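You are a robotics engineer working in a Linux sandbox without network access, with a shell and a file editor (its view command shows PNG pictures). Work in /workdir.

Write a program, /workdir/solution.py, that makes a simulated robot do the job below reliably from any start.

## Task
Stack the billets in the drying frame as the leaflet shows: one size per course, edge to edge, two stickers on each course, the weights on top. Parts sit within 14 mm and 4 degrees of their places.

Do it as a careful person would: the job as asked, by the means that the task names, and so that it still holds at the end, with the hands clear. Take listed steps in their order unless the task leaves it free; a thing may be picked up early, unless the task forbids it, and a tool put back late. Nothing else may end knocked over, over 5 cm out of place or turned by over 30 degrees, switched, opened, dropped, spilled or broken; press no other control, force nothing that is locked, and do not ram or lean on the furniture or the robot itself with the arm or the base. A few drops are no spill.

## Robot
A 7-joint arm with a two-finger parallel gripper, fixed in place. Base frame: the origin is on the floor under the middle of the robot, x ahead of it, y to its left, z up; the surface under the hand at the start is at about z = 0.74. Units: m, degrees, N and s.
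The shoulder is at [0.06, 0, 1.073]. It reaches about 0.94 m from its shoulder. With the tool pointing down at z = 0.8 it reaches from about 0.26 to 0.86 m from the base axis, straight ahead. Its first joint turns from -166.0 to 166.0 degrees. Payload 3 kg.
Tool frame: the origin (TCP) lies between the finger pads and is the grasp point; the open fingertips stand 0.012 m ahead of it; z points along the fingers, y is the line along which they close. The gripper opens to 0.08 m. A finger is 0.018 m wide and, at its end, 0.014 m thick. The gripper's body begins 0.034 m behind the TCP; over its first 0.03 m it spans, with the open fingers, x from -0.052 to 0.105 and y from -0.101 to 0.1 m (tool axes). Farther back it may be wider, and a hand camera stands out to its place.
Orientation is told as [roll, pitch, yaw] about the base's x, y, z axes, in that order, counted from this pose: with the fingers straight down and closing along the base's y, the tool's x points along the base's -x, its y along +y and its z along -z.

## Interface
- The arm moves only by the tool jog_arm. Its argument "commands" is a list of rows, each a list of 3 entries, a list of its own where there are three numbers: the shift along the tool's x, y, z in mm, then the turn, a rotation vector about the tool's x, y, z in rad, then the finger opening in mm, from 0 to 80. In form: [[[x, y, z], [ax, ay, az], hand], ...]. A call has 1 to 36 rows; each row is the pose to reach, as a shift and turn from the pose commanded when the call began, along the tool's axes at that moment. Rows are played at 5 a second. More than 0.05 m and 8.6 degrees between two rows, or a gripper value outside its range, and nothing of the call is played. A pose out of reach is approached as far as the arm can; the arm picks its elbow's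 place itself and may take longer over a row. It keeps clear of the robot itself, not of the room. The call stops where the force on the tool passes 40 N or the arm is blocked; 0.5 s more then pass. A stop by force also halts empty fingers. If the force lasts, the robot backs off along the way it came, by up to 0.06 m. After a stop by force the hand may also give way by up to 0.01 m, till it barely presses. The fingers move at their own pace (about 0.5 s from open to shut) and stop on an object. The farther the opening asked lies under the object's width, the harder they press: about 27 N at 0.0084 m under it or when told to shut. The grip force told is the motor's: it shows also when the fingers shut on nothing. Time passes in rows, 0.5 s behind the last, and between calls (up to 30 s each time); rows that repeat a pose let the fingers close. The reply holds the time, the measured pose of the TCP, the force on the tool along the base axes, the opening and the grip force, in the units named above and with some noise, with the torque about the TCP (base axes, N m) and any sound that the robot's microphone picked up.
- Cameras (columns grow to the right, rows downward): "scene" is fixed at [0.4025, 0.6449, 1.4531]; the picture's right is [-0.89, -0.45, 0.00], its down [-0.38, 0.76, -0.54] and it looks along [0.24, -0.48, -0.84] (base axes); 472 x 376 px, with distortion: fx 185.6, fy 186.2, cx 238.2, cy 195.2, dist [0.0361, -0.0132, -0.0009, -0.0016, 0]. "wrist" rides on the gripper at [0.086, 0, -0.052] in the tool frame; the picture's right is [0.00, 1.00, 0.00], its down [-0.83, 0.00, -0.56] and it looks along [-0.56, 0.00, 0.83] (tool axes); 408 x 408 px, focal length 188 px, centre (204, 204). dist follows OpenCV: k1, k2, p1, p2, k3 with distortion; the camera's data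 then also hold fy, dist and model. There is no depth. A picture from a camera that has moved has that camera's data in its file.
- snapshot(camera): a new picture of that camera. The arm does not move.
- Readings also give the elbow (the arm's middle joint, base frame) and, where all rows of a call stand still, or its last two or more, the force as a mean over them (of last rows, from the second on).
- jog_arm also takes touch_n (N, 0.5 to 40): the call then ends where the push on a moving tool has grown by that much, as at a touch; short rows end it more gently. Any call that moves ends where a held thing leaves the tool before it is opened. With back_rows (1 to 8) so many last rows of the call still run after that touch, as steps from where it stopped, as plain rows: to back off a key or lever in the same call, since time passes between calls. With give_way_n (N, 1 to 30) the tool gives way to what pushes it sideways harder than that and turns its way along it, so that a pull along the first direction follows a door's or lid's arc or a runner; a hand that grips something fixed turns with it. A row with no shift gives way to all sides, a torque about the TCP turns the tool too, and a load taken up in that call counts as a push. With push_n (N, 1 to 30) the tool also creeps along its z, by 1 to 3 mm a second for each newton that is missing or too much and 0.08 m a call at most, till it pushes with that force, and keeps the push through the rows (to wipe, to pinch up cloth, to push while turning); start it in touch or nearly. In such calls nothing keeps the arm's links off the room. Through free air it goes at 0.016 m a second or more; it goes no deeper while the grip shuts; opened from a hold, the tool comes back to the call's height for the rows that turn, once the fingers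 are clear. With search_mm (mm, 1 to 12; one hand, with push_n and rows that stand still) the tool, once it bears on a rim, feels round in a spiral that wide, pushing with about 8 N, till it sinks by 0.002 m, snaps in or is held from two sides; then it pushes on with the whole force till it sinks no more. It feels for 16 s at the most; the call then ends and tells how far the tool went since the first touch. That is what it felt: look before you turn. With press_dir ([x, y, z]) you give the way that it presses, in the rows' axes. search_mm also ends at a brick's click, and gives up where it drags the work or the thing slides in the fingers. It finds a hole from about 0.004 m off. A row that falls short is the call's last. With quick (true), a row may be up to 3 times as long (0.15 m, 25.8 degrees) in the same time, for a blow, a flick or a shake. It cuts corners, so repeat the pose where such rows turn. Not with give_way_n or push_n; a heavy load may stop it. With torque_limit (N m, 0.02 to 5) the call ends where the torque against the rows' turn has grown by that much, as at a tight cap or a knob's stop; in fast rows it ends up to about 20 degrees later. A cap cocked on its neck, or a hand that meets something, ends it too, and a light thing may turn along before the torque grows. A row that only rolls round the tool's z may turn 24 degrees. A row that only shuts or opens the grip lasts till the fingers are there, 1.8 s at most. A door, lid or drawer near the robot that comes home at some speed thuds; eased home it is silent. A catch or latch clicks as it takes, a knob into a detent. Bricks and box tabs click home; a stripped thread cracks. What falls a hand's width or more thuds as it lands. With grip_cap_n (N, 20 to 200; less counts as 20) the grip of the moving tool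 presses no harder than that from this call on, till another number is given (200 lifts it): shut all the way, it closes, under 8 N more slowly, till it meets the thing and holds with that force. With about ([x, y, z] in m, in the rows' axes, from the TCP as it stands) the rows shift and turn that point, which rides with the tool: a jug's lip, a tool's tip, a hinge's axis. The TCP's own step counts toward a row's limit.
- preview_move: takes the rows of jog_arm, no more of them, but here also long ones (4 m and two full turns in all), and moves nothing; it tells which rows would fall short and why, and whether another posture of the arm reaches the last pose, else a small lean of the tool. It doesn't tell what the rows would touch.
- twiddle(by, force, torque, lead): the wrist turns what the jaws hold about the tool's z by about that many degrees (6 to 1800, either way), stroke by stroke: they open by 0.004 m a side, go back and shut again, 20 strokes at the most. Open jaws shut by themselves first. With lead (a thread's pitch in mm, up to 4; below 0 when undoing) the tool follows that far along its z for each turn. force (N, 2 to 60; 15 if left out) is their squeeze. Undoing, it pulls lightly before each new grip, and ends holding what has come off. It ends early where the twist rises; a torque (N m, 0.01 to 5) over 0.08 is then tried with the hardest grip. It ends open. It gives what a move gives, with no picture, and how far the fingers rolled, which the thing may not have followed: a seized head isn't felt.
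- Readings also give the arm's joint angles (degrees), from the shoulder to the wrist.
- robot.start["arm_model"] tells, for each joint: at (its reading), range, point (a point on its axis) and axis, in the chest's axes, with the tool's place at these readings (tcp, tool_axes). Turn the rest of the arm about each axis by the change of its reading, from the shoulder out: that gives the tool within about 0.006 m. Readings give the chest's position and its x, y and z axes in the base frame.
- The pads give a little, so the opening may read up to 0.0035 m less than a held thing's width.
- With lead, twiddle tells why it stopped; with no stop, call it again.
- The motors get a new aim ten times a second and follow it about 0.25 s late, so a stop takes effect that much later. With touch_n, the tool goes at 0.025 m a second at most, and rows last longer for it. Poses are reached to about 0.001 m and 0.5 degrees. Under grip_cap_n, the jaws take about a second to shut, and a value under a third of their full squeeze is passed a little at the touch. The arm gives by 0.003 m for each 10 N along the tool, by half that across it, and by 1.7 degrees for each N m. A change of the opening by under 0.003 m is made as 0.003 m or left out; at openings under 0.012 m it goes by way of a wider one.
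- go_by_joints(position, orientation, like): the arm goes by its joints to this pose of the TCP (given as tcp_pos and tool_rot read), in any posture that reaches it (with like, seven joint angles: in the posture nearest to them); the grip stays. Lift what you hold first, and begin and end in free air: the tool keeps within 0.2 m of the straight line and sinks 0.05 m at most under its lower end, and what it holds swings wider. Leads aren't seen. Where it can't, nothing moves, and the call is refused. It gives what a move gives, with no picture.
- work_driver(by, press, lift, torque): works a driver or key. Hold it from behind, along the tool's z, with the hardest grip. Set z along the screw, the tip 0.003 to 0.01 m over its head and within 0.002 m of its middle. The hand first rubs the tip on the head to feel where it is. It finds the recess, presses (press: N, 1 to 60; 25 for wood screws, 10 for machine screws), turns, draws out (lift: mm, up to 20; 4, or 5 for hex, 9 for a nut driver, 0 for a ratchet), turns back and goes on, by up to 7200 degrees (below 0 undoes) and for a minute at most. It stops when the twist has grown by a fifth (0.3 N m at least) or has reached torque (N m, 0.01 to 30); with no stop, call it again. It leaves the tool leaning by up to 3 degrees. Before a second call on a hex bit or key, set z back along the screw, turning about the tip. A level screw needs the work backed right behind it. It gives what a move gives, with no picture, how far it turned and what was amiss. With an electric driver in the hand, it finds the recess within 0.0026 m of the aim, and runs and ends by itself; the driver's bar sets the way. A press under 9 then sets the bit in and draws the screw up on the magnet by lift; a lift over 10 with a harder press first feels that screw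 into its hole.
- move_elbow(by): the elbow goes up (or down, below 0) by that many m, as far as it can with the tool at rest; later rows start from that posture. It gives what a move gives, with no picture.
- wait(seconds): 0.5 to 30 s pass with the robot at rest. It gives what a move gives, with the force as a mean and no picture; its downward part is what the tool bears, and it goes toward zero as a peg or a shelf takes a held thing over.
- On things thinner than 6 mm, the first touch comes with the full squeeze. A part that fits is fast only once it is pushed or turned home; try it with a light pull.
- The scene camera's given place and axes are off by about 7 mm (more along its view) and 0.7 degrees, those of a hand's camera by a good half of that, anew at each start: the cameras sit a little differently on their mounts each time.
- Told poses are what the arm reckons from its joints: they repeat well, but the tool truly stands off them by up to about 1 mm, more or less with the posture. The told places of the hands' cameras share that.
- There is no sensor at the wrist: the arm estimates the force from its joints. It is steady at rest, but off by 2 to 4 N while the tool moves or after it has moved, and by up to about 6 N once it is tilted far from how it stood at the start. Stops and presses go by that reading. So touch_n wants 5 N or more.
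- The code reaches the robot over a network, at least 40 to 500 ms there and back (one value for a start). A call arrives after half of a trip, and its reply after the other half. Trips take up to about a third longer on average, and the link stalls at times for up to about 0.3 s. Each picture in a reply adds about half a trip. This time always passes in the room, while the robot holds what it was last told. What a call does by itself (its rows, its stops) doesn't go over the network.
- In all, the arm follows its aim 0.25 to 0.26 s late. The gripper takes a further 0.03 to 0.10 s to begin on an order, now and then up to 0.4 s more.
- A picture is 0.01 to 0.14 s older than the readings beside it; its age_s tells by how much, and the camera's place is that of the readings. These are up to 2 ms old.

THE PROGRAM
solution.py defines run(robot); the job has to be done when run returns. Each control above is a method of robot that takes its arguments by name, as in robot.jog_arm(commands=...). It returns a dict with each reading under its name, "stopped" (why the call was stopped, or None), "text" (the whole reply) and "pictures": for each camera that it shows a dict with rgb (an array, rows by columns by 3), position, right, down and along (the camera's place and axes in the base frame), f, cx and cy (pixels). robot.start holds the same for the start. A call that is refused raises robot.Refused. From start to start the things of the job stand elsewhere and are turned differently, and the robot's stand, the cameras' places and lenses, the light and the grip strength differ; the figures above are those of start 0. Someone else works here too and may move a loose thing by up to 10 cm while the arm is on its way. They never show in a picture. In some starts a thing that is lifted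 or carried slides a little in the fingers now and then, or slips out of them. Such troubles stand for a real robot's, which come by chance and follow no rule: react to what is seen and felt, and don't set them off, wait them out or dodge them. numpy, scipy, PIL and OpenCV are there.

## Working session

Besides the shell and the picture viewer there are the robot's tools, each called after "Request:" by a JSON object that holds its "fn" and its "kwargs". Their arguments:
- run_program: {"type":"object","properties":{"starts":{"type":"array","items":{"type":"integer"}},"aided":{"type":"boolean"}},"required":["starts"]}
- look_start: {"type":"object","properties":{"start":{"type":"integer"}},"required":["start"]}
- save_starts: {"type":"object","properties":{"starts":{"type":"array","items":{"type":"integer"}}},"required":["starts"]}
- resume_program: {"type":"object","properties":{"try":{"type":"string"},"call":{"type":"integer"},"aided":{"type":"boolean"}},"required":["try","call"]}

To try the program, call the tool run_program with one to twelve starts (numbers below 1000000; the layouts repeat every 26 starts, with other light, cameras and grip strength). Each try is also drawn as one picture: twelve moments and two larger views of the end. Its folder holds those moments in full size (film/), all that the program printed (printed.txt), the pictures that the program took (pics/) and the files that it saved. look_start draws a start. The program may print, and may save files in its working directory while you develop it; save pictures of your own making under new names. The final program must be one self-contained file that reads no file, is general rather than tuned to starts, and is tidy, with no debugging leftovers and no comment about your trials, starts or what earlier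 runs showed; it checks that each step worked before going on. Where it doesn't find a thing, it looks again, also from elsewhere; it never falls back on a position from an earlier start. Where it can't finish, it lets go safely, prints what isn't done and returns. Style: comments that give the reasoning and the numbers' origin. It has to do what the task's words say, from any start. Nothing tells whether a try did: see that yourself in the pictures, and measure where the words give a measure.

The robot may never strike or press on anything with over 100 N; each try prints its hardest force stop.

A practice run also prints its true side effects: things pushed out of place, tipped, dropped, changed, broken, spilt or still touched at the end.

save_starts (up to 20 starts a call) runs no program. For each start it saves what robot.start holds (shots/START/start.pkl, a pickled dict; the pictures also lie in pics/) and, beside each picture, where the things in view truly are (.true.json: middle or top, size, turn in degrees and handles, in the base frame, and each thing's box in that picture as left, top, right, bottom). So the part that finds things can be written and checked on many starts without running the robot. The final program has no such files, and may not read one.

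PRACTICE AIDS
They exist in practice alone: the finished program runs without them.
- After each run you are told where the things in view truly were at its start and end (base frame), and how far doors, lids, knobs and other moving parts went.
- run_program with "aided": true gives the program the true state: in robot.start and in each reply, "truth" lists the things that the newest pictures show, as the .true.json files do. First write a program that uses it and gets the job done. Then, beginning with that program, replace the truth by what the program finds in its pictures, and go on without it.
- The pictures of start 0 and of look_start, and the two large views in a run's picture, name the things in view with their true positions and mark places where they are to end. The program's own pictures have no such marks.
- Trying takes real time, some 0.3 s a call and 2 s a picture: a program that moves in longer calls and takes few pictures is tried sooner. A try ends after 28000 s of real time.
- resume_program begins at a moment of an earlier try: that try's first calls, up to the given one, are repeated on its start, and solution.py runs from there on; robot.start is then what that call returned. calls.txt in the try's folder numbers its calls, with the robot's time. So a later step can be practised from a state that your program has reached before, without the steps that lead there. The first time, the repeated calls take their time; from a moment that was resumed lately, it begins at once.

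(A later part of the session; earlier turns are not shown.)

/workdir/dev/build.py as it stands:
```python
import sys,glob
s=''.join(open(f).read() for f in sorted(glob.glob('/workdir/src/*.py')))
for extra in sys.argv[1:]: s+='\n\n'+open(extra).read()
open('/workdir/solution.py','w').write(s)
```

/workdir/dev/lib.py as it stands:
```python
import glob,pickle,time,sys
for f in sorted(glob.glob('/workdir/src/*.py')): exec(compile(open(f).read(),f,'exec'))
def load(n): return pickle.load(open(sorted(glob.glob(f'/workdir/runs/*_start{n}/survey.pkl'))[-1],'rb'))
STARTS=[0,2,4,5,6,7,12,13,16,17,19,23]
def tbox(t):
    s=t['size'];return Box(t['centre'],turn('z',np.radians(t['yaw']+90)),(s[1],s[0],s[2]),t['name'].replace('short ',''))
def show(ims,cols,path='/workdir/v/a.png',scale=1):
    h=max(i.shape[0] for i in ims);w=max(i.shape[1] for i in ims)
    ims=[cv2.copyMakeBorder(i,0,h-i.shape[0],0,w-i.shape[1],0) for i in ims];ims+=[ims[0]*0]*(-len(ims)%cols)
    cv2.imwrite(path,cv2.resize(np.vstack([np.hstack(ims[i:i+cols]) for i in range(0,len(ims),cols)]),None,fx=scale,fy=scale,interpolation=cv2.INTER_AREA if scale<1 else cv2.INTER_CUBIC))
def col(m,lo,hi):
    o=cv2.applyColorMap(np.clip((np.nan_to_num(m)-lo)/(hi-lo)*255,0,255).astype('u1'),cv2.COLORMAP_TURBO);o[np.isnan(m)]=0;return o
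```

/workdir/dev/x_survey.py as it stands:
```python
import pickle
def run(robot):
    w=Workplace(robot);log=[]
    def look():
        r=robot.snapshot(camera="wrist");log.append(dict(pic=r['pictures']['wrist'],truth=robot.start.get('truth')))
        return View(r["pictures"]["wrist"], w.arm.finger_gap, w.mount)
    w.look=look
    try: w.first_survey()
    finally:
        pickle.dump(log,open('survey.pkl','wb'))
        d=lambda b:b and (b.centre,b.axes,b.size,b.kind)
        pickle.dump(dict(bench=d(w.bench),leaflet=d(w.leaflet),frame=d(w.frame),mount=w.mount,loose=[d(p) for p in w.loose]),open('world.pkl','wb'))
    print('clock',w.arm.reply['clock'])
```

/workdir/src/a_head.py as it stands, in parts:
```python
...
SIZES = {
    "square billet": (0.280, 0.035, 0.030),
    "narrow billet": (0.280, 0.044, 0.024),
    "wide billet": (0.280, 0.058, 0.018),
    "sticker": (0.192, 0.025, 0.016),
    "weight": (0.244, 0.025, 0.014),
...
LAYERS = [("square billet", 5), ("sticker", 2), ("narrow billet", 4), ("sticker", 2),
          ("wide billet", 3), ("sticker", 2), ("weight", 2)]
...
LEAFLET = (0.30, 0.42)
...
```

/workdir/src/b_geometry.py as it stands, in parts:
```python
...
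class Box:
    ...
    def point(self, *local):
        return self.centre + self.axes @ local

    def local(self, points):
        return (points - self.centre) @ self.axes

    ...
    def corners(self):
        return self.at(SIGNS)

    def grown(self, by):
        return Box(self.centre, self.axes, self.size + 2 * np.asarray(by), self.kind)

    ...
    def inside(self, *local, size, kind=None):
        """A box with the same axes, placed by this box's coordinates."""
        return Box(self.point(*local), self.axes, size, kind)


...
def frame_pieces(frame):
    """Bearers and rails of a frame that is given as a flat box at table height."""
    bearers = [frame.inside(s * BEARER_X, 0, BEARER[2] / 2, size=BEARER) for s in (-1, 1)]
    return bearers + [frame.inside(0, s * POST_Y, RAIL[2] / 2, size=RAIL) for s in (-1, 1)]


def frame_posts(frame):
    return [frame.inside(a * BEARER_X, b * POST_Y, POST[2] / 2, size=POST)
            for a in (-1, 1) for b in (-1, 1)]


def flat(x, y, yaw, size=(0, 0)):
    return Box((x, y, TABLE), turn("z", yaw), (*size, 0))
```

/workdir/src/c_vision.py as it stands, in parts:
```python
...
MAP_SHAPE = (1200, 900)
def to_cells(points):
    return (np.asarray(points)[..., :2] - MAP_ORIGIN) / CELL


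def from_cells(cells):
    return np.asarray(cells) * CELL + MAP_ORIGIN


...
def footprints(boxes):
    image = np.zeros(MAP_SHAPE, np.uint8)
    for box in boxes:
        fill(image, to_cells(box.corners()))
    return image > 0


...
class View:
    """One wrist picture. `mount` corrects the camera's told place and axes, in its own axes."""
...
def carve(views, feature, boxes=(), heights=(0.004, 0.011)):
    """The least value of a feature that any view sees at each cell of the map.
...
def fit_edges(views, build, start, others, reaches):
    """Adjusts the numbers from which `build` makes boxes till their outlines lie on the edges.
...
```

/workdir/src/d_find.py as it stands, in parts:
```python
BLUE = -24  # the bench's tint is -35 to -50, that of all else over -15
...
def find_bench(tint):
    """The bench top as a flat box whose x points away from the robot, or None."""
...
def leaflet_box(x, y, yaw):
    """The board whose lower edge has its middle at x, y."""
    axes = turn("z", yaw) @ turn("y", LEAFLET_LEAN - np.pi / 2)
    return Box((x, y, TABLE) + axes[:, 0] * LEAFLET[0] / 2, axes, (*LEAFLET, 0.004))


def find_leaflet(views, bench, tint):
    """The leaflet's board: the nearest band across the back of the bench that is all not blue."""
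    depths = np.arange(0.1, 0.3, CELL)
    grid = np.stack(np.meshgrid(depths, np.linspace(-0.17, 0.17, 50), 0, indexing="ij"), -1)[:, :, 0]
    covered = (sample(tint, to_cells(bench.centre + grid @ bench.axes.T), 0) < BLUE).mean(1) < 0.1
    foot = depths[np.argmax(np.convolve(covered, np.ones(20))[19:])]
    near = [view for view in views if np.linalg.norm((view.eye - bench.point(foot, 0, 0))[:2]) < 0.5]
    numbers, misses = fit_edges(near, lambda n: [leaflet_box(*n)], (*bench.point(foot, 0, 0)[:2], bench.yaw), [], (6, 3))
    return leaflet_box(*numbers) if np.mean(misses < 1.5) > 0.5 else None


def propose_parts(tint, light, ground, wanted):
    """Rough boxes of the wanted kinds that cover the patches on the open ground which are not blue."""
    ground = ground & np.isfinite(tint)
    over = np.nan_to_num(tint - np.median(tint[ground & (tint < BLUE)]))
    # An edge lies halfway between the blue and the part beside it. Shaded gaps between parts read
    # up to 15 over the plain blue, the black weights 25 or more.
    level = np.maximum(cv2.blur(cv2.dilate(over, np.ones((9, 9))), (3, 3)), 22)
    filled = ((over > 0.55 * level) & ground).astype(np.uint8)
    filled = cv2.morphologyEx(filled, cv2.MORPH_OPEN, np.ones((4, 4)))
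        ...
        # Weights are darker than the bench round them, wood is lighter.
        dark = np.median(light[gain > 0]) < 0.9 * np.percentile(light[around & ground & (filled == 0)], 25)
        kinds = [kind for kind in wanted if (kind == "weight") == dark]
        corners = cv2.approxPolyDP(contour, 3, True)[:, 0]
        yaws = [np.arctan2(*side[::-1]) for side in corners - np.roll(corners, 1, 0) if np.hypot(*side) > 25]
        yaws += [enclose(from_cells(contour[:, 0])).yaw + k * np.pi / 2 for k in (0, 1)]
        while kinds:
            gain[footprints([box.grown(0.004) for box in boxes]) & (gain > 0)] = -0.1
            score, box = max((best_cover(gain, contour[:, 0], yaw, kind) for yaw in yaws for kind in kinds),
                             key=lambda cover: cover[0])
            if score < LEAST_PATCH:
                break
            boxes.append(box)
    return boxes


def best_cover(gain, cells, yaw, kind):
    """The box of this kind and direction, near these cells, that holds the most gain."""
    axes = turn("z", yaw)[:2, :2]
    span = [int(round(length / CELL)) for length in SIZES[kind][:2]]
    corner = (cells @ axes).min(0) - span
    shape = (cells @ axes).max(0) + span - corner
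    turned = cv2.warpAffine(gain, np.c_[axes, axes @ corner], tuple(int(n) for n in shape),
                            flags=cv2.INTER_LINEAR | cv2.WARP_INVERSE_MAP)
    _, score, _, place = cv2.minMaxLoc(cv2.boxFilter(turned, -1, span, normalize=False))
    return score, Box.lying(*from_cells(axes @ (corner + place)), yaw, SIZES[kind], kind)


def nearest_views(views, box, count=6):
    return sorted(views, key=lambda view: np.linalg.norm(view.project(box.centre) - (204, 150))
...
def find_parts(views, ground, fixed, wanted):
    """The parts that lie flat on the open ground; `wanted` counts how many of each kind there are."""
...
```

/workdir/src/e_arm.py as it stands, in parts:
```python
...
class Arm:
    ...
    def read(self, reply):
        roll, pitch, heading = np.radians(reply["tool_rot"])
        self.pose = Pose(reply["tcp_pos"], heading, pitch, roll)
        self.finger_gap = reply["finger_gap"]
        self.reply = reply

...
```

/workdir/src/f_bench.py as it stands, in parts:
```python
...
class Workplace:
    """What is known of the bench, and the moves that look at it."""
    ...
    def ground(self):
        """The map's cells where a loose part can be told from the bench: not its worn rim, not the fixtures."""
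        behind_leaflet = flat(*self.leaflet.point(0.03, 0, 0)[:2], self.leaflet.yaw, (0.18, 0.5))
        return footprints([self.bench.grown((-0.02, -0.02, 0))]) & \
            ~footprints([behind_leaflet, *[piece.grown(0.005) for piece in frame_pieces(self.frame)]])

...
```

Request:
{"fn": "run_program", "kwargs": {"starts": [8,9,10,11,14,15,18,20,21,22,24,25], "aided": true}}

```text
start 8: the program ran to its end; ended at 79 s after 51 calls; force stops 0; side effects: none; picture: runs/011_start8/film.png
truly, at the start (base frame, m): drying frame middle [0.49, -0.038, 0.83], turned -89.0 degrees; short square billet middle [0.433, 0.232, 0.755], turned -88.0 degrees; short square billet middle [0.554, 0.397, 0.755], turned 89.0 degrees; short square billet middle [0.447, -0.302, 0.755], turned -89.0 degrees; short square billet middle [0.451, -0.442, 0.755], turned -91.0 degrees; short square billet middle [0.413, -0.605, 0.755], turned -88.0 degrees; short sticker middle [0.617, 0.253, 0.748], turned -9.0 degrees; short sticker middle [0.638, -0.309, 0.748], turned -1.0 degrees; short narrow billet middle [0.413, 0.299, 0.752], turned -90.0 degrees; short narrow billet middle [0.433, 0.592, 0.752], turned -90.0 degrees; short narrow billet middle [0.412, -0.231, 0.752], turned -86.0 degrees; short narrow billet middle [0.431, -0.532, 0.752], turned -94.0 degrees; short sticker middle [0.692, 0.204, 0.748], turned -7.0 degrees; short sticker middle [0.687, -0.274, 0.748], turned 3.0 degrees; short wide billet middle [0.406, 0.153, 0.749], turned 91.0 degrees; short wide billet middle [0.42, 0.487, 0.749], turned 102.0 degrees
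truly, at the end (base frame, m): drying frame middle [0.49, -0.038, 0.83], turned -89.0 degrees; short square billet middle [0.433, 0.232, 0.755], turned -88.0 degrees; short square billet middle [0.554, 0.397, 0.755], turned 89.0 degrees; short square billet middle [0.447, -0.302, 0.755], turned -89.0 degrees; short square billet middle [0.451, -0.442, 0.755], turned -91.0 degrees; short square billet middle [0.413, -0.605, 0.755], turned -88.0 degrees; short sticker middle [0.617, 0.253, 0.748], turned -9.0 degrees; short sticker middle [0.638, -0.309, 0.748], turned -1.0 degrees; short narrow billet middle [0.413, 0.299, 0.752], turned -90.0 degrees; short narrow billet middle [0.433, 0.592, 0.752], turned -90.0 degrees; short narrow billet middle [0.412, -0.231, 0.752], turned -86.0 degrees; short narrow billet middle [0.431, -0.532, 0.752], turned -94.0 degrees; short sticker middle [0.692, 0.204, 0.748], turned -7.0 degrees; short sticker middle [0.687, -0.274, 0.748], turned 3.0 degrees; short wide billet middle [0.406, 0.153, 0.749], turned 91.0 degrees; short wide billet middle [0.42, 0.487, 0.749], turned 102.0 degrees
frame hits 0.94 25 views; missing {} 20
clock 78.5

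start 9: the program ran to its end; ended at 65 s after 46 calls; force stops 0; side effects: none; picture: runs/011_start9/film.png
truly, at the start (base frame, m): drying frame middle [0.461, -0.246, 0.83], turned -140.0 degrees; short square billet middle [0.602, 0.023, 0.755], turned -134.0 degrees; short square billet middle [0.758, 0.05, 0.755], turned -139.0 degrees; short square billet middle [0.276, -0.428, 0.755], turned -137.0 degrees; short square billet middle [0.13, -0.499, 0.755], turned -133.0 degrees; short square billet middle [-0.01, -0.603, 0.755], turned -126.0 degrees; short sticker middle [0.749, -0.15, 0.748], turned -43.0 degrees; short sticker middle [0.283, -0.755, 0.748], turned -11.0 degrees; short narrow billet middle [0.637, 0.075, 0.752], turned -135.0 degrees; short narrow billet middle [0.817, 0.239, 0.752], turned 45.0 degrees; short narrow billet middle [0.308, -0.343, 0.752], turned -135.0 degrees; short narrow billet middle [0.077, -0.54, 0.752], turned -135.0 degrees; short sticker middle [0.781, -0.185, 0.748], turned -44.0 degrees; short sticker middle [0.403, -0.569, 0.748], turned -52.0 degrees; short wide billet middle [0.572, -0.073, 0.749], turned -141.0 degrees; short wide billet middle [0.859, 0.095, 0.749], turned 45.0 degrees
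truly, at the end (base frame, m): drying frame middle [0.461, -0.246, 0.83], turned -140.0 degrees; short square billet middle [0.602, 0.023, 0.755], turned -134.0 degrees; short square billet middle [0.758, 0.05, 0.755], turned -139.0 degrees; short square billet middle [0.276, -0.428, 0.755], turned -137.0 degrees; short square billet middle [0.13, -0.499, 0.755], turned -133.0 degrees; short square billet middle [-0.01, -0.603, 0.755], turned -126.0 degrees; short sticker middle [0.749, -0.15, 0.748], turned -43.0 degrees; short sticker middle [0.283, -0.755, 0.748], turned -11.0 degrees; short narrow billet middle [0.637, 0.075, 0.752], turned -135.0 degrees; short narrow billet middle [0.817, 0.239, 0.752], turned 45.0 degrees; short narrow billet middle [0.308, -0.343, 0.752], turned -135.0 degrees; short narrow billet middle [0.077, -0.54, 0.752], turned -135.0 degrees; short sticker middle [0.781, -0.185, 0.748], turned -44.0 degrees; short sticker middle [0.403, -0.569, 0.748], turned -52.0 degrees; short wide billet middle [0.572, -0.073, 0.749], turned -141.0 degrees; short wide billet middle [0.859, 0.095, 0.749], turned 45.0 degrees
frame hits 0.89 23 views; missing {} 20
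clock 64.7

start 10: the program crashed; ended at 74 s after 46 calls; force stops 0; side effects: none; picture: runs/011_start10/film.png
truly, at the start (base frame, m): drying frame middle [0.518, 0.03, 0.83], turned -89.0 degrees; short square billet middle [0.436, 0.283, 0.755], turned -90.0 degrees; short square billet middle [0.398, 0.427, 0.755], turned -92.0 degrees; short square billet middle [0.46, -0.262, 0.755], turned -89.0 degrees; short square billet middle [0.453, -0.405, 0.755], turned -89.0 degrees; short square billet middle [0.417, -0.581, 0.755], turned -99.0 degrees; short sticker middle [0.635, 0.315, 0.748], turned 5.0 degrees; short sticker middle [0.762, -0.444, 0.748], turned -73.0 degrees; short narrow billet middle [0.451, 0.353, 0.752], turned -94.0 degrees; short narrow billet middle [0.516, 0.617, 0.752], turned -93.0 degrees; short narrow billet middle [0.473, -0.181, 0.752], turned 88.0 degrees; short narrow billet middle [0.419, -0.476, 0.752], turned -94.0 degrees; short sticker middle [0.696, 0.327, 0.748], turned 0.0 degrees; short sticker middle [0.675, -0.283, 0.748], turned -13.0 degrees; short wide billet middle [0.416, 0.216, 0.749], turned -90.0 degrees; short wide billet middle [0.427, 0.519, 0.749], turned -87.0 degrees
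truly, at the end (base frame, m): drying frame middle [0.518, 0.03, 0.83], turned -89.0 degrees; short square billet middle [0.398, 0.427, 0.755], turned -92.0 degrees; short square billet middle [0.46, -0.262, 0.755], turned -89.0 degrees; short square billet middle [0.453, -0.405, 0.755], turned -89.0 degrees; short square billet middle [0.417, -0.581, 0.755], turned -99.0 degrees; short sticker middle [0.762, -0.444, 0.748], turned -73.0 degrees; short narrow billet middle [0.473, -0.181, 0.752], turned 88.0 degrees; short narrow billet middle [0.419, -0.476, 0.752], turned -94.0 degrees; short sticker middle [0.675, -0.283, 0.748], turned -13.0 degrees; short wide billet middle [0.416, 0.216, 0.749], turned -90.0 degrees; short wide billet middle [0.433, -0.327, 0.749], turned -90.0 degrees; short sticker middle [0.743, -0.26, 0.748], turned 2.0 degrees; steel weight middle [0.687, -0.025, 0.747], turned -91.0 degrees
Traceback (most recent call last):
  File "solution.py", line 731, in run
    try: w.first_survey()
         ~~~~~~~~~~~~~~^^
  File "solution.py", line 720, in first_survey
    self.loose = find_parts(views, self.ground(), fixed, wanted)
                                   ~~~~~~~~~~~^^
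  File "solution.py", line 701, in ground
    behind_leaflet = flat(*self.leaflet.point(0.03, 0, 0)[:2], self.leaflet.yaw, (0.18, 0.5))
                           ^^^^^^^^^^^^^^^^^^
AttributeError: 'NoneType' object has no attribute 'point'

start 11: the program ran to its end; ended at 74 s after 50 calls; force stops 0; side effects: none; picture: runs/011_start11/film.png
truly, at the start (base frame, m): drying frame middle [0.498, 0.078, 0.83], turned -6.0 degrees; short square billet middle [0.397, 0.332, 0.755], turned -92.0 degrees; short square billet middle [0.44, 0.463, 0.755], turned -90.0 degrees; short square billet middle [0.44, -0.188, 0.755], turned -83.0 degrees; short square billet middle [0.426, -0.35, 0.755], turned -85.0 degrees; short square billet middle [0.399, -0.527, 0.755], turned -90.0 degrees; short sticker middle [0.626, 0.342, 0.748], turned 0.0 degrees; short sticker middle [0.687, -0.412, 0.748], turned -142.0 degrees; short narrow billet middle [0.407, 0.404, 0.752], turned -91.0 degrees; short narrow billet middle [0.429, 0.649, 0.752], turned 91.0 degrees; short narrow billet middle [0.404, -0.109, 0.752], turned -87.0 degrees; short narrow billet middle [0.436, -0.427, 0.752], turned -90.0 degrees; short sticker middle [0.679, 0.376, 0.748], turned -3.0 degrees; short sticker middle [0.644, -0.182, 0.748], turned -8.0 degrees; short wide billet middle [0.457, 0.256, 0.749], turned -90.0 degrees; short wide billet middle [0.417, 0.537, 0.749], turned -90.0 degrees
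truly, at the end (base frame, m): drying frame middle [0.498, 0.078, 0.83], turned -6.0 degrees; short square billet middle [0.397, 0.332, 0.755], turned -92.0 degrees; short square billet middle [0.44, 0.463, 0.755], turned -90.0 degrees; short square billet middle [0.44, -0.188, 0.755], turned -83.0 degrees; short square billet middle [0.426, -0.35, 0.755], turned -85.0 degrees; short square billet middle [0.399, -0.527, 0.755], turned -90.0 degrees; short sticker middle [0.626, 0.342, 0.748], turned 0.0 degrees; short sticker middle [0.687, -0.412, 0.748], turned -142.0 degrees; short narrow billet middle [0.407, 0.404, 0.752], turned -91.0 degrees; short narrow billet middle [0.429, 0.649, 0.752], turned 91.0 degrees; short narrow billet middle [0.404, -0.109, 0.752], turned -87.0 degrees; short narrow billet middle [0.436, -0.427, 0.752], turned -90.0 degrees; short sticker middle [0.679, 0.376, 0.748], turned -3.0 degrees; short sticker middle [0.644, -0.182, 0.748], turned -8.0 degrees; short wide billet middle [0.457, 0.256, 0.749], turned -90.0 degrees; short wide billet middle [0.417, 0.537, 0.749], turned -90.0 degrees
frame hits 0.92 25 views; missing {} 20
clock 73.9

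start 14: the program ran to its end; ended at 65 s after 46 calls; force stops 0; side effects: none; picture: runs/011_start14/film.png
truly, at the start (base frame, m): drying frame middle [0.583, -0.001, 0.83], turned -86.0 degrees; short square billet middle [0.532, 0.293, 0.755], turned -89.0 degrees; short square billet middle [0.511, 0.425, 0.755], turned -90.0 degrees; short square billet middle [0.517, -0.255, 0.755], turned -91.0 degrees; short square billet middle [0.525, -0.407, 0.755], turned -89.0 degrees; short square billet middle [0.542, -0.555, 0.755], turned -90.0 degrees; short sticker middle [0.737, 0.306, 0.748], turned -3.0 degrees; short sticker middle [0.74, -0.265, 0.748], turned 2.0 degrees; short narrow billet middle [0.509, 0.359, 0.752], turned -87.0 degrees; short narrow billet middle [0.568, 0.613, 0.752], turned -89.0 degrees; short narrow billet middle [0.515, -0.175, 0.752], turned -88.0 degrees; short narrow billet middle [0.545, -0.487, 0.752], turned -93.0 degrees; short sticker middle [0.792, 0.331, 0.748], turned 3.0 degrees; short sticker middle [0.791, -0.274, 0.748], turned -1.0 degrees; short wide billet middle [0.511, 0.209, 0.749], turned -92.0 degrees; short wide billet middle [0.591, 0.535, 0.749], turned -90.0 degrees
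truly, at the end (base frame, m): drying frame middle [0.583, -0.001, 0.83], turned -86.0 degrees; short square billet middle [0.532, 0.293, 0.755], turned -89.0 degrees; short square billet middle [0.511, 0.425, 0.755], turned -90.0 degrees; short square billet middle [0.517, -0.255, 0.755], turned -91.0 degrees; short square billet middle [0.525, -0.407, 0.755], turned -89.0 degrees; short square billet middle [0.542, -0.555, 0.755], turned -90.0 degrees; short sticker middle [0.737, 0.306, 0.748], turned -3.0 degrees; short sticker middle [0.74, -0.265, 0.748], turned 2.0 degrees; short narrow billet middle [0.509, 0.359, 0.752], turned -87.0 degrees; short narrow billet middle [0.568, 0.613, 0.752], turned -89.0 degrees; short narrow billet middle [0.515, -0.175, 0.752], turned -88.0 degrees; short narrow billet middle [0.545, -0.487, 0.752], turned -93.0 degrees; short sticker middle [0.792, 0.331, 0.748], turned 3.0 degrees; short sticker middle [0.791, -0.274, 0.748], turned -1.0 degrees; short wide billet middle [0.511, 0.209, 0.749], turned -92.0 degrees; short wide billet middle [0.591, 0.535, 0.749], turned -90.0 degrees
frame hits 0.92 23 views; missing {} 20
clock 64.8

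start 15: the program ran to its end; ended at 75 s after 49 calls; force stops 0; side effects: none; picture: runs/011_start15/film.png
truly, at the start (base frame, m): drying frame middle [0.496, 0.027, 0.83], turned 4.0 degrees; short square billet middle [0.438, 0.278, 0.755], turned -90.0 degrees; short square billet middle [0.439, 0.418, 0.755], turned -89.0 degrees; short square billet middle [0.433, -0.256, 0.755], turned -86.0 degrees; short square billet middle [0.494, -0.401, 0.755], turned -88.0 degrees; short square billet middle [0.628, -0.553, 0.755], turned 89.0 degrees; short sticker middle [0.633, 0.276, 0.748], turned 178.0 degrees; short sticker middle [0.619, -0.216, 0.748], turned 3.0 degrees; short narrow billet middle [0.448, 0.353, 0.752], turned -93.0 degrees; short narrow billet middle [0.617, 0.598, 0.752], turned -82.0 degrees; short narrow billet middle [0.414, -0.184, 0.752], turned -92.0 degrees; short narrow billet middle [0.557, -0.479, 0.752], turned -95.0 degrees; short sticker middle [0.688, 0.243, 0.748], turned 0.0 degrees; short sticker middle [0.698, -0.264, 0.748], turned 1.0 degrees; short wide billet middle [0.447, 0.205, 0.749], turned -91.0 degrees; short wide billet middle [0.429, 0.493, 0.749], turned -88.0 degrees
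truly, at the end (base frame, m): drying frame middle [0.496, 0.027, 0.83], turned 4.0 degrees; short square billet middle [0.438, 0.278, 0.755], turned -90.0 degrees; short square billet middle [0.439, 0.418, 0.755], turned -89.0 degrees; short square billet middle [0.433, -0.256, 0.755], turned -86.0 degrees; short square billet middle [0.494, -0.401, 0.755], turned -88.0 degrees; short square billet middle [0.628, -0.553, 0.755], turned 89.0 degrees; short sticker middle [0.633, 0.276, 0.748], turned 178.0 degrees; short sticker middle [0.619, -0.216, 0.748], turned 3.0 degrees; short narrow billet middle [0.448, 0.353, 0.752], turned -93.0 degrees; short narrow billet middle [0.617, 0.598, 0.752], turned -82.0 degrees; short narrow billet middle [0.414, -0.184, 0.752], turned -92.0 degrees; short narrow billet middle [0.557, -0.479, 0.752], turned -95.0 degrees; short sticker middle [0.688, 0.243, 0.748], turned 0.0 degrees; short sticker middle [0.698, -0.264, 0.748], turned 1.0 degrees; short wide billet middle [0.447, 0.205, 0.749], turned -91.0 degrees; short wide billet middle [0.429, 0.493, 0.749], turned -88.0 degrees
frame hits 0.85 24 views; missing {} 20
clock 74.8

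start 18: the program ran to its end; ended at 68 s after 44 calls; force stops 0; side effects: none; picture: runs/011_start18/film.png
truly, at the start (base frame, m): drying frame middle [0.389, -0.211, 0.83], turned -43.0 degrees; short square billet middle [0.556, -0.014, 0.755], turned -140.0 degrees; short square billet middle [0.677, 0.076, 0.755], turned -136.0 degrees; short square billet middle [0.221, -0.425, 0.755], turned -135.0 degrees; short square billet middle [0.091, -0.541, 0.755], turned -129.0 degrees; short square billet middle [-0.04, -0.683, 0.755], turned -142.0 degrees; short sticker middle [0.74, -0.151, 0.748], turned -54.0 degrees; short sticker middle [0.306, -0.604, 0.748], turned 128.0 degrees; short narrow billet middle [0.617, 0.036, 0.752], turned -135.0 degrees; short narrow billet middle [0.854, 0.138, 0.752], turned -145.0 degrees; short narrow billet middle [0.254, -0.337, 0.752], turned -125.0 degrees; short narrow billet middle [0.03, -0.615, 0.752], turned 49.0 degrees; short sticker middle [0.771, -0.202, 0.748], turned -46.0 degrees; short sticker middle [0.275, -0.713, 0.748], turned -46.0 degrees; short wide billet middle [0.516, -0.097, 0.749], turned -134.0 degrees; short wide billet middle [0.728, 0.126, 0.749], turned -135.0 degrees
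truly, at the end (base frame, m): drying frame middle [0.389, -0.211, 0.83], turned -43.0 degrees; short square billet middle [0.556, -0.014, 0.755], turned -140.0 degrees; short square billet middle [0.677, 0.076, 0.755], turned -136.0 degrees; short square billet middle [0.221, -0.425, 0.755], turned -135.0 degrees; short square billet middle [0.091, -0.541, 0.755], turned -129.0 degrees; short square billet middle [-0.04, -0.683, 0.755], turned -142.0 degrees; short sticker middle [0.74, -0.151, 0.748], turned -54.0 degrees; short sticker middle [0.306, -0.604, 0.748], turned 128.0 degrees; short narrow billet middle [0.617, 0.036, 0.752], turned -135.0 degrees; short narrow billet middle [0.854, 0.138, 0.752], turned -145.0 degrees; short narrow billet middle [0.254, -0.337, 0.752], turned -125.0 degrees; short narrow billet middle [0.03, -0.615, 0.752], turned 49.0 degrees; short sticker middle [0.771, -0.202, 0.748], turned -46.0 degrees; short sticker middle [0.275, -0.713, 0.748], turned -46.0 degrees; short wide billet middle [0.516, -0.097, 0.749], turned -134.0 degrees; short wide billet middle [0.728, 0.126, 0.749], turned -135.0 degrees
frame hits 0.93 22 views; missing {} 20
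clock 68.0

start 20: the program ran to its end; ended at 85 s after 53 calls; force stops 0; side effects: none; picture: runs/011_start20/film.png
truly, at the start (base frame, m): drying frame middle [0.477, 0.027, 0.83], turned -90.0 degrees; short square billet middle [0.448, 0.273, 0.755], turned -87.0 degrees; short square billet middle [0.413, 0.43, 0.755], turned -92.0 degrees; short square billet middle [0.443, -0.248, 0.755], turned -90.0 degrees; short square billet middle [0.461, -0.406, 0.755], turned -90.0 degrees; short square billet middle [0.411, -0.542, 0.755], turned 91.0 degrees; short sticker middle [0.646, 0.273, 0.748], turned -4.0 degrees; short sticker middle [0.621, -0.256, 0.748], turned 3.0 degrees; short narrow billet middle [0.429, 0.35, 0.752], turned 85.0 degrees; short narrow billet middle [0.459, 0.586, 0.752], turned -85.0 degrees; short narrow billet middle [0.446, -0.17, 0.752], turned 93.0 degrees; short narrow billet middle [0.399, -0.469, 0.752], turned -88.0 degrees; short sticker middle [0.708, 0.465, 0.748], turned -123.0 degrees; short sticker middle [0.687, -0.389, 0.748], turned -5.0 degrees; short wide billet middle [0.441, 0.204, 0.749], turned -90.0 degrees; short wide billet middle [0.426, 0.504, 0.749], turned -90.0 degrees
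truly, at the end (base frame, m): drying frame middle [0.477, 0.027, 0.83], turned -90.0 degrees; short square billet middle [0.448, 0.273, 0.755], turned -87.0 degrees; short square billet middle [0.413, 0.43, 0.755], turned -92.0 degrees; short square billet middle [0.443, -0.248, 0.755], turned -90.0 degrees; short square billet middle [0.461, -0.406, 0.755], turned -90.0 degrees; short square billet middle [0.411, -0.542, 0.755], turned 91.0 degrees; short sticker middle [0.646, 0.273, 0.748], turned -4.0 degrees; short sticker middle [0.621, -0.256, 0.748], turned 3.0 degrees; short narrow billet middle [0.429, 0.35, 0.752], turned 85.0 degrees; short narrow billet middle [0.459, 0.586, 0.752], turned -85.0 degrees; short narrow billet middle [0.446, -0.17, 0.752], turned 93.0 degrees; short narrow billet middle [0.399, -0.469, 0.752], turned -88.0 degrees; short sticker middle [0.708, 0.465, 0.748], turned -123.0 degrees; short sticker middle [0.687, -0.389, 0.748], turned -5.0 degrees; short wide billet middle [0.441, 0.204, 0.749], turned -90.0 degrees; short wide billet middle [0.426, 0.504, 0.749], turned -90.0 degrees
frame hits 0.89 26 views; missing {} 20
clock 84.8

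start 21: the program crashed; ended at 25 s after 13 calls; force stops 0; side effects: none; picture: runs/011_start21/film.png
truly, at the start (base frame, m): drying frame middle [0.422, 0.356, 0.83], turned -44.0 degrees; short square billet middle [0.179, 0.508, 0.755], turned -45.0 degrees; short square billet middle [0.094, 0.627, 0.755], turned -46.0 degrees; short square billet middle [0.546, 0.123, 0.755], turned -44.0 degrees; short square billet middle [0.649, 0.005, 0.755], turned -39.0 degrees; short square billet middle [0.85, -0.078, 0.755], turned 140.0 degrees; short sticker middle [0.271, 0.713, 0.748], turned 45.0 degrees; short sticker middle [0.745, 0.195, 0.748], turned 52.0 degrees; short narrow billet middle [0.129, 0.561, 0.752], turned -51.0 degrees; short narrow billet middle [-0.065, 0.735, 0.752], turned -57.0 degrees; short narrow billet middle [0.548, 0.239, 0.752], turned -47.0 degrees; short narrow billet middle [0.803, 0.004, 0.752], turned -36.0 degrees; short sticker middle [0.346, 0.716, 0.748], turned 51.0 degrees; short sticker middle [0.708, 0.336, 0.748], turned -129.0 degrees; short wide billet middle [0.215, 0.431, 0.749], turned 134.0 degrees; short wide billet middle [0.038, 0.673, 0.749], turned -47.0 degrees
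truly, at the end (base frame, m): drying frame middle [0.422, 0.356, 0.83], turned -44.0 degrees; short square billet middle [0.179, 0.508, 0.755], turned -45.0 degrees; short square billet middle [0.094, 0.627, 0.755], turned -46.0 degrees; short square billet middle [0.546, 0.123, 0.755], turned -44.0 degrees; short square billet middle [0.649, 0.005, 0.755], turned -39.0 degrees; short square billet middle [0.85, -0.078, 0.755], turned 140.0 degrees; short sticker middle [0.271, 0.713, 0.748], turned 45.0 degrees; short sticker middle [0.745, 0.195, 0.748], turned 52.0 degrees; short narrow billet middle [0.129, 0.561, 0.752], turned -51.0 degrees; short narrow billet middle [-0.065, 0.735, 0.752], turned -57.0 degrees; short narrow billet middle [0.548, 0.239, 0.752], turned -47.0 degrees; short narrow billet middle [0.803, 0.004, 0.752], turned -36.0 degrees; short sticker middle [0.346, 0.716, 0.748], turned 51.0 degrees; short sticker middle [0.708, 0.336, 0.748], turned -129.0 degrees; short wide billet middle [0.215, 0.431, 0.749], turned 134.0 degrees; short wide billet middle [0.038, 0.673, 0.749], turned -47.0 degrees
Traceback (most recent call last):
  File "solution.py", line 731, in run
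    try: w.first_survey()
         ~~~~~~~~~~~~~~^^
  File "solution.py", line 706, in first_survey
    views = self.sweep()
  File "solution.py", line 681, in sweep
    views += self.look_from([Pose.from_polar(0.42, side * count * np.radians(22), 1.01, 0, 0.35, 0)])
             ~~~~~~~~~~~~~~^^^^^^^^^^^^^^^^^^^^^^^^^^^^^^^^^^^^^^^^^^^^^^^^^^^^^^^^^^^^^^^^^^^^^^^^^^
  File "solution.py", line 672, in look_from
    self.travel(pose)
    ~~~~~~~~~~~^^^^^^
  File "solution.py", line 662, in travel
    self.arm.follow(spaced([start, *over, goal]))
    ~~~~~~~~~~~~~~~^^^^^^^^^^^^^^^^^^^^^^^^^^^^^^
  File "solution.py", line 593, in follow
    raise Trouble(stopped or "the arm fell short")
<run_path>.Trouble: the arm fell short

start 22: the program crashed; ended at 22 s after 13 calls; force stops 0; side effects: none; picture: runs/011_start22/film.png
truly, at the start (base frame, m): drying frame middle [0.39, 0.326, 0.83], turned -41.0 degrees; short square billet middle [0.18, 0.498, 0.755], turned -48.0 degrees; short square billet middle [0.055, 0.6, 0.755], turned -47.0 degrees; short square billet middle [0.541, 0.109, 0.755], turned -45.0 degrees; short square billet middle [0.68, 0.03, 0.755], turned -45.0 degrees; short square billet middle [0.873, -0.024, 0.755], turned 150.0 degrees; short sticker middle [0.336, 0.644, 0.748], turned -129.0 degrees; short sticker middle [0.612, 0.33, 0.748], turned 43.0 degrees; short narrow billet middle [0.135, 0.557, 0.752], turned -49.0 degrees; short narrow billet middle [0.011, 0.788, 0.752], turned -34.0 degrees; short narrow billet middle [0.506, 0.181, 0.752], turned -47.0 degrees; short narrow billet middle [0.776, 0.016, 0.752], turned -46.0 degrees; short sticker middle [0.414, 0.663, 0.748], turned 51.0 degrees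; short sticker middle [0.743, 0.286, 0.748], turned 47.0 degrees; short wide billet middle [0.24, 0.45, 0.749], turned -43.0 degrees; short wide billet middle [0.016, 0.658, 0.749], turned -45.0 degrees
truly, at the end (base frame, m): drying frame middle [0.39, 0.326, 0.83], turned -41.0 degrees; short square billet middle [0.18, 0.498, 0.755], turned -48.0 degrees; short square billet middle [0.055, 0.6, 0.755], turned -47.0 degrees; short square billet middle [0.541, 0.109, 0.755], turned -45.0 degrees; short square billet middle [0.68, 0.03, 0.755], turned -45.0 degrees; short square billet middle [0.873, -0.024, 0.755], turned 150.0 degrees; short sticker middle [0.336, 0.644, 0.748], turned -129.0 degrees; short sticker middle [0.612, 0.33, 0.748], turned 43.0 degrees; short narrow billet middle [0.135, 0.557, 0.752], turned -49.0 degrees; short narrow billet middle [0.011, 0.788, 0.752], turned -34.0 degrees; short narrow billet middle [0.506, 0.181, 0.752], turned -47.0 degrees; short narrow billet middle [0.776, 0.016, 0.752], turned -46.0 degrees; short sticker middle [0.414, 0.663, 0.748], turned 51.0 degrees; short sticker middle [0.743, 0.286, 0.748], turned 47.0 degrees; short wide billet middle [0.24, 0.45, 0.749], turned -43.0 degrees; short wide billet middle [0.016, 0.658, 0.749], turned -45.0 degrees
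Traceback (most recent call last):
  File "solution.py", line 731, in run
    try: w.first_survey()
         ~~~~~~~~~~~~~~^^
  File "solution.py", line 706, in first_survey
    views = self.sweep()
  File "solution.py", line 681, in sweep
    views += self.look_from([Pose.from_polar(0.42, side * count * np.radians(22), 1.01, 0, 0.35, 0)])
             ~~~~~~~~~~~~~~^^^^^^^^^^^^^^^^^^^^^^^^^^^^^^^^^^^^^^^^^^^^^^^^^^^^^^^^^^^^^^^^^^^^^^^^^^
  File "solution.py", line 672, in look_from
    self.travel(pose)
    ~~~~~~~~~~~^^^^^^
  File "solution.py", line 662, in travel
    self.arm.follow(spaced([start, *over, goal]))
    ~~~~~~~~~~~~~~~^^^^^^^^^^^^^^^^^^^^^^^^^^^^^^
  File "solution.py", line 593, in follow
    raise Trouble(stopped or "the arm fell short")
<run_path>.Trouble: the arm fell short

start 24: the program ran to its end; ended at 71 s after 42 calls; force stops 0; side effects: none; picture: runs/011_start24/film.png
truly, at the start (base frame, m): drying frame middle [0.562, 0.1, 0.83], turned -94.0 degrees; short square billet middle [0.475, 0.38, 0.755], turned -88.0 degrees; short square billet middle [0.459, 0.532, 0.755], turned -90.0 degrees; short square billet middle [0.495, -0.162, 0.755], turned -91.0 degrees; short square billet middle [0.489, -0.305, 0.755], turned -90.0 degrees; short square billet middle [0.492, -0.473, 0.755], turned -73.0 degrees; short sticker middle [0.671, 0.431, 0.748], turned 2.0 degrees; short sticker middle [0.68, -0.151, 0.748], turned -1.0 degrees; short narrow billet middle [0.499, 0.465, 0.752], turned -90.0 degrees; short narrow billet middle [0.528, 0.713, 0.752], turned -80.0 degrees; short narrow billet middle [0.472, -0.087, 0.752], turned -88.0 degrees; short narrow billet middle [0.504, -0.368, 0.752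], turned -93.0 degrees; short sticker middle [0.725, 0.399, 0.748], turned -5.0 degrees; short sticker middle [0.732, -0.106, 0.748], turned 5.0 degrees; short wide billet middle [0.47, 0.302, 0.749], turned -92.0 degrees; short wide billet middle [0.543, 0.607, 0.749], turned -95.0 degrees
truly, at the end (base frame, m): drying frame middle [0.562, 0.1, 0.83], turned -94.0 degrees; short square billet middle [0.475, 0.38, 0.755], turned -88.0 degrees; short square billet middle [0.459, 0.532, 0.755], turned -90.0 degrees; short square billet middle [0.495, -0.162, 0.755], turned -91.0 degrees; short square billet middle [0.489, -0.305, 0.755], turned -90.0 degrees; short square billet middle [0.492, -0.473, 0.755], turned -73.0 degrees; short sticker middle [0.671, 0.431, 0.748], turned 2.0 degrees; short sticker middle [0.68, -0.151, 0.748], turned -1.0 degrees; short narrow billet middle [0.499, 0.465, 0.752], turned -90.0 degrees; short narrow billet middle [0.528, 0.713, 0.752], turned -80.0 degrees; short narrow billet middle [0.472, -0.087, 0.752], turned -88.0 degrees; short narrow billet middle [0.504, -0.368, 0.752], turned -93.0 degrees; short sticker middle [0.725, 0.399, 0.748], turned -5.0 degrees; short sticker middle [0.732, -0.106, 0.748], turned 5.0 degrees; short wide billet middle [0.47, 0.302, 0.749], turned -92.0 degrees; short wide billet middle [0.543, 0.607, 0.749], turned -95.0 degrees
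frame hits 0.91 21 views; missing {} 20
clock 70.5

start 25: the program crashed; ended at 20 s after 13 calls; force stops 0; side effects: none; picture: runs/011_start25/film.png
truly, at the start (base frame, m): drying frame middle [0.295, 0.322, 0.83], turned 135.0 degrees; short square billet middle [0.138, 0.529, 0.755], turned -47.0 degrees; short square billet middle [0.037, 0.647, 0.755], turned -48.0 degrees; short square billet middle [0.506, 0.168, 0.755], turned -46.0 degrees; short square billet middle [0.63, 0.055, 0.755], turned -49.0 degrees; short square billet middle [0.836, 0.002, 0.755], turned -42.0 degrees; short sticker middle [0.287, 0.68, 0.748], turned 45.0 degrees; short sticker middle [0.691, 0.266, 0.748], turned 44.0 degrees; short narrow billet middle [0.087, 0.582, 0.752], turned -49.0 degrees; short narrow billet middle [-0.042, 0.798, 0.752], turned 132.0 degrees; short narrow billet middle [0.449, 0.217, 0.752], turned -48.0 degrees; short narrow billet middle [0.715, 0.012, 0.752], turned -36.0 degrees; short sticker middle [0.335, 0.699, 0.748], turned 48.0 degrees; short sticker middle [0.726, 0.339, 0.748], turned 51.0 degrees; short wide billet middle [0.22, 0.497, 0.749], turned -44.0 degrees; short wide billet middle [0.064, 0.78, 0.749], turned -43.0 degrees
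truly, at the end (base frame, m): drying frame middle [0.295, 0.322, 0.83], turned 135.0 degrees; short square billet middle [0.138, 0.529, 0.755], turned -47.0 degrees; short square billet middle [0.037, 0.647, 0.755], turned -48.0 degrees; short square billet middle [0.506, 0.168, 0.755], turned -46.0 degrees; short square billet middle [0.63, 0.055, 0.755], turned -49.0 degrees; short square billet middle [0.836, 0.002, 0.755], turned -42.0 degrees; short sticker middle [0.287, 0.68, 0.748], turned 45.0 degrees; short sticker middle [0.691, 0.266, 0.748], turned 44.0 degrees; short narrow billet middle [0.087, 0.582, 0.752], turned -49.0 degrees; short narrow billet middle [-0.042, 0.798, 0.752], turned 132.0 degrees; short narrow billet middle [0.449, 0.217, 0.752], turned -48.0 degrees; short narrow billet middle [0.715, 0.012, 0.752], turned -36.0 degrees; short sticker middle [0.335, 0.699, 0.748], turned 48.0 degrees; short sticker middle [0.726, 0.339, 0.748], turned 51.0 degrees; short wide billet middle [0.22, 0.497, 0.749], turned -44.0 degrees; short wide billet middle [0.064, 0.78, 0.749], turned -43.0 degrees
Traceback (most recent call last):
  File "solution.py", line 731, in run
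    try: w.first_survey()
         ~~~~~~~~~~~~~~^^
  File "solution.py", line 706, in first_survey
    views = self.sweep()
  File "solution.py", line 681, in sweep
    views += self.look_from([Pose.from_polar(0.42, side * count * np.radians(22), 1.01, 0, 0.35, 0)])
             ~~~~~~~~~~~~~~^^^^^^^^^^^^^^^^^^^^^^^^^^^^^^^^^^^^^^^^^^^^^^^^^^^^^^^^^^^^^^^^^^^^^^^^^^
  File "solution.py", line 672, in look_from
    self.travel(pose)
    ~~~~~~~~~~~^^^^^^
  File "solution.py", line 662, in travel
    self.arm.follow(spaced([start, *over, goal]))
    ~~~~~~~~~~~~~~~^^^^^^^^^^^^^^^^^^^^^^^^^^^^^^
  File "solution.py", line 593, in follow
    raise Trouble(stopped or "the arm fell short")
<run_path>.Trouble: the arm fell short
```

```bash
cd /workdir
cat > dev/mkworlds.py <<'E'
exec(open('/workdir/dev/lib.py').read())
W={}
d=lambda b:b and (b.centre,b.axes,b.size,b.kind)
for n in range(26):
    g=glob.glob(f'runs/01[01]_start{n}/world.pkl')
    if g: W[n]=pickle.load(open(g[0],'rb'));continue
    o=load(n);x=pickle.load(open(f'dev/cal{n}.pkl','rb'));V=[View(y['pic'],.08,x[3:9]) for y in o]
    w=Workplace.__new__(Workplace);w.frame=flat(*x[:3]);T=carve(V,'tint');w.bench=find_bench(T);w.leaflet=find_leaflet(V,w.bench,T)
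    fixed = [post.grown(0.003) for post in frame_posts(w.frame)] + frame_pieces(w.frame) + [w.leaflet]
    wanted = sum((Counter({kind: count}) for kind, count in LAYERS), Counter())
    w.loose=find_parts(V,w.ground(),fixed,wanted);print(n,len(w.loose),wanted-Counter(p.kind for p in w.loose))
    W[n]=dict(bench=d(w.bench),leaflet=d(w.leaflet),frame=d(w.frame),mount=x[3:9],loose=[d(p) for p in w.loose])
pickle.dump(W,open('dev/worlds.pkl','wb'))
E
python dev/mkworlds.py
```

```text
0 20 Counter()
2 20 Counter()
4 20 Counter()
5 20 Counter()
6 20 Counter()
7 20 Counter()
12 20 Counter()
13 20 Counter()
16 20 Counter()
17 20 Counter()
19 20 Counter()
23 20 Counter()
```

```bash
cd /workdir && tail -n 3 runs/011_start21/calls.txt | cut -c1-400; cat > dev/t5.py <<'E'
exec(open('/workdir/dev/lib.py').read())
o=load(10);w=pickle.load(open('runs/011_start10/world.pkl','rb'));V=[View(y['pic'],.08,w['mount']) for y in o]
T=carve(V,'tint');b=find_bench(T);print(b.centre,b.size,np.degrees(b.yaw))
im=col(T,-60,50);cv2.polylines(im,[cv2.convexHull((to_cells(b.corners())*8).astype('i4'))],True,(255,255,255),1,shift=3)
show([im.transpose(1,0,2)[::-1,::-1].copy()[:620,100:1100]],1)
print([v.eye.round(2).tolist() for v in V])
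E
python dev/t5.py
```

```text
11 20.8 s jog_arm
12 21.2 s snapshot
13 25.0 s jog_arm
[0.631 0.006 0.74 ] [0.8   1.346 0.   ] -1.4033418597069752e-14
[[0.42, 0.0, 1.09], [0.39, 0.14, 1.09], [0.32, 0.25, 1.09], [0.2, 0.33, 1.09], [0.07, 0.36, 1.09], [0.39, -0.13, 1.09], [0.32, -0.25, 1.09], [0.21, -0.33, 1.09], [0.07, -0.36, 1.09], [-0.06, -0.34, 1.09], [0.51, 0.12, 1.05], [0.43, 0.03, 1.05], [0.52, -0.05, 1.05], [0.6, 0.03, 1.05], [0.43, 0.42, 1.08], [0.52, 0.32, 1.08], [0.58, 0.19, 1.08], [0.61, 0.06, 1.08], [0.61, -0.08, 1.08], [0.57, -0.22, 1.08], [0.51, -0.34, 1.08], [0.41, -0.44, 1.08], [0.29, -0.51, 1.08]]
```

View /workdir/v/a.png

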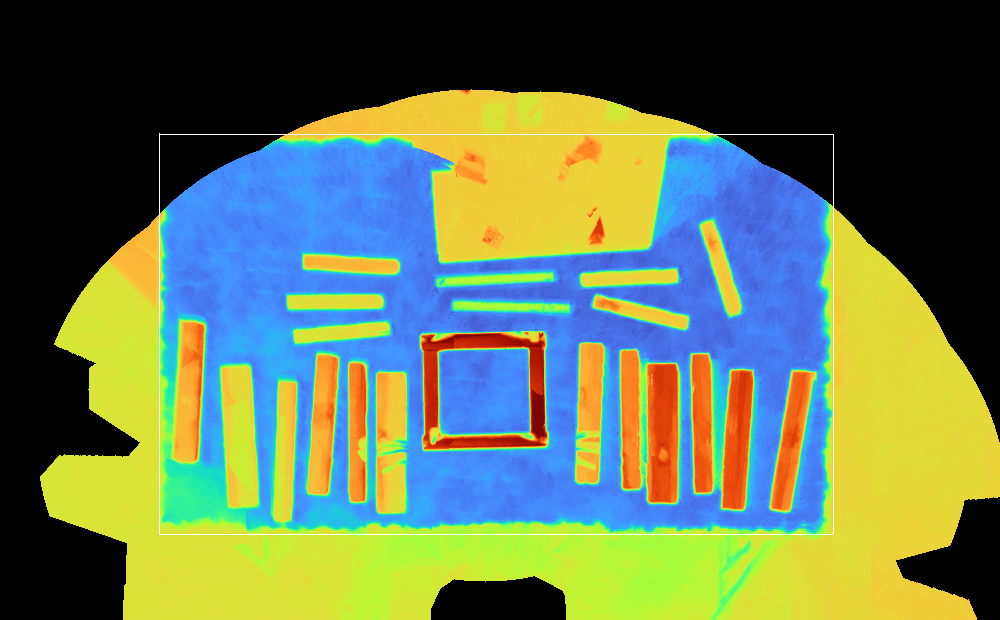

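```bash
cd /workdir && python - <<'E'
s=open('src/d_find.py').read()
a=s.index("def find_leaflet");b=s.index("def propose_parts")
s=s[:a]+'''def find_leaflet(views, bench, tint):
    """The leaflet's board, or None. Its foot is the nearest broad band on the bench with no blue."""
    cells = np.argwhere(footprints([bench.inside(0.18, 0, 0, size=(0.36, 1.0, 0))]))[:, ::-1]
    depth = (from_cells(cells) - bench.centre[:2]) @ bench.axes[:2, 0]
    gain = np.full(MAP_SHAPE, -1, np.float32)
    gain[cells[:, 1], cells[:, 0]] = np.where(tint[cells[:, 1], cells[:, 0]] > BLUE, 1 - 2 * depth, -1)
    _, band = max((best_cover(gain, cells, bench.yaw + swing, (0.08, LEAFLET[1], 0))
                   for swing in np.radians(np.arange(-20, 21))), key=lambda cover: cover[0])
    foot = band.point(-0.04, 0, 0)
    near = [view for view in views if np.linalg.norm((view.eye - foot)[:2]) < 0.5]
    numbers, misses = fit_edges(near, lambda n: [leaflet_box(*n)], (*foot[:2], band.yaw), [], (6, 3))
    return leaflet_box(*numbers) if np.mean(misses < 1.5) > 0.5 else None


'''+s[b:]
s=s.replace("best_cover(gain, contour[:, 0], yaw, kind) for yaw in yaws for kind in kinds),\n                             key","best_cover(gain, contour[:, 0], yaw, SIZES[kind], kind)\n                              for yaw in yaws for kind in kinds), key")
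s=s.replace('''def best_cover(gain, cells, yaw, kind):
    """The box of this kind and direction,''','''def best_cover(gain, cells, yaw, size, kind=None):
    """The box of this size and direction,''').replace("for length in SIZES[kind][:2]]","for length in size[:2]]").replace("yaw, SIZES[kind], kind)\n\n\ndef nearest","yaw, size, kind)\n\n\ndef nearest")
open('src/d_find.py','w').write(s)
s=open('dev/x_survey.py').read()
s=s.replace("    finally:","    except Trouble: print(w.arm.reply['text'][:700])\n    finally:")
open('dev/x_survey.py','w').write(s)
E
cat >> dev/t5.py <<'E'
L=find_leaflet(V,b,T);print(b.local(L.centre),np.degrees(L.yaw))
E
python dev/t5.py | tail -1; python dev/build.py dev/x_survey.py
```

```text
[ 0.23291576 -0.08912813  0.12990381] 3.7781563012739303
```

Request:
{"fn": "run_program", "kwargs": {"starts": [21], "aided": true}}

```text
start 21: the program ran to its end; ended at 25 s after 13 calls; force stops 0; side effects: none; picture: runs/012_start21/film.png
truly, at the start (base frame, m): drying frame middle [0.422, 0.356, 0.83], turned -44.0 degrees; short square billet middle [0.179, 0.508, 0.755], turned -45.0 degrees; short square billet middle [0.094, 0.627, 0.755], turned -46.0 degrees; short square billet middle [0.546, 0.123, 0.755], turned -44.0 degrees; short square billet middle [0.649, 0.005, 0.755], turned -39.0 degrees; short square billet middle [0.85, -0.078, 0.755], turned 140.0 degrees; short sticker middle [0.271, 0.713, 0.748], turned 45.0 degrees; short sticker middle [0.745, 0.195, 0.748], turned 52.0 degrees; short narrow billet middle [0.129, 0.561, 0.752], turned -51.0 degrees; short narrow billet middle [-0.065, 0.735, 0.752], turned -57.0 degrees; short narrow billet middle [0.548, 0.239, 0.752], turned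 -47.0 degrees; short narrow billet middle [0.803, 0.004, 0.752], turned -36.0 degrees; short sticker middle [0.346, 0.716, 0.748], turned 51.0 degrees; short sticker middle [0.708, 0.336, 0.748], turned -129.0 degrees; short wide billet middle [0.215, 0.431, 0.749], turned 134.0 degrees; short wide billet middle [0.038, 0.673, 0.749], turned -47.0 degrees
truly, at the end (base frame, m): drying frame middle [0.422, 0.356, 0.83], turned -44.0 degrees; short square billet middle [0.179, 0.508, 0.755], turned -45.0 degrees; short square billet middle [0.094, 0.627, 0.755], turned -46.0 degrees; short square billet middle [0.546, 0.123, 0.755], turned -44.0 degrees; short square billet middle [0.649, 0.005, 0.755], turned -39.0 degrees; short square billet middle [0.85, -0.078, 0.755], turned 140.0 degrees; short sticker middle [0.271, 0.713, 0.748], turned 45.0 degrees; short sticker middle [0.745, 0.195, 0.748], turned 52.0 degrees; short narrow billet middle [0.129, 0.561, 0.752], turned -51.0 degrees; short narrow billet middle [-0.065, 0.735, 0.752], turned -57.0 degrees; short narrow billet middle [0.548, 0.239, 0.752], turned -47.0 degrees; short narrow billet middle [0.803, 0.004, 0.752], turned -36.0 degrees; short sticker middle [0.346, 0.716, 0.748], turned 51.0 degrees; short sticker middle [0.708, 0.336, 0.748], turned -129.0 degrees; short wide billet middle [0.215, 0.431, 0.749], turned 134.0 degrees; short wide billet middle [0.038, 0.673, 0.749], turned -47.0 degrees
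clock: 24.8
tcp_pos: [-0.1513, 0.3627, 1.0085]
tool_rot: [-0.2, 20.1, 120.3]
wrist_force: [1.3, -2.0, 3.2]
moment: [0.47, 0.38, 0.07]
finger_gap: 0.08
gripper_force: 0.0
joint angles: [158.5, -7.2, -37.4, 132.2, -4.2, 73.7, 3.6]
elbow: [0.055, 0.0559, 1.3952]
out of reach, approached as far as the arm can: row 4 (row 4: the arm would meet the robot's body; short by 0.022 m and 3.0 degrees)
joints allow a turn about the tool's z of: [0.0, -210.0]
chest position: [0.0, -0.0001, 1.0729]
chest axes: [[1.0, 0.0001, 0.0], [-0.0001, 1.0, 0.0], [0.0, 0.0, 1.0]]
clock 24.8
```

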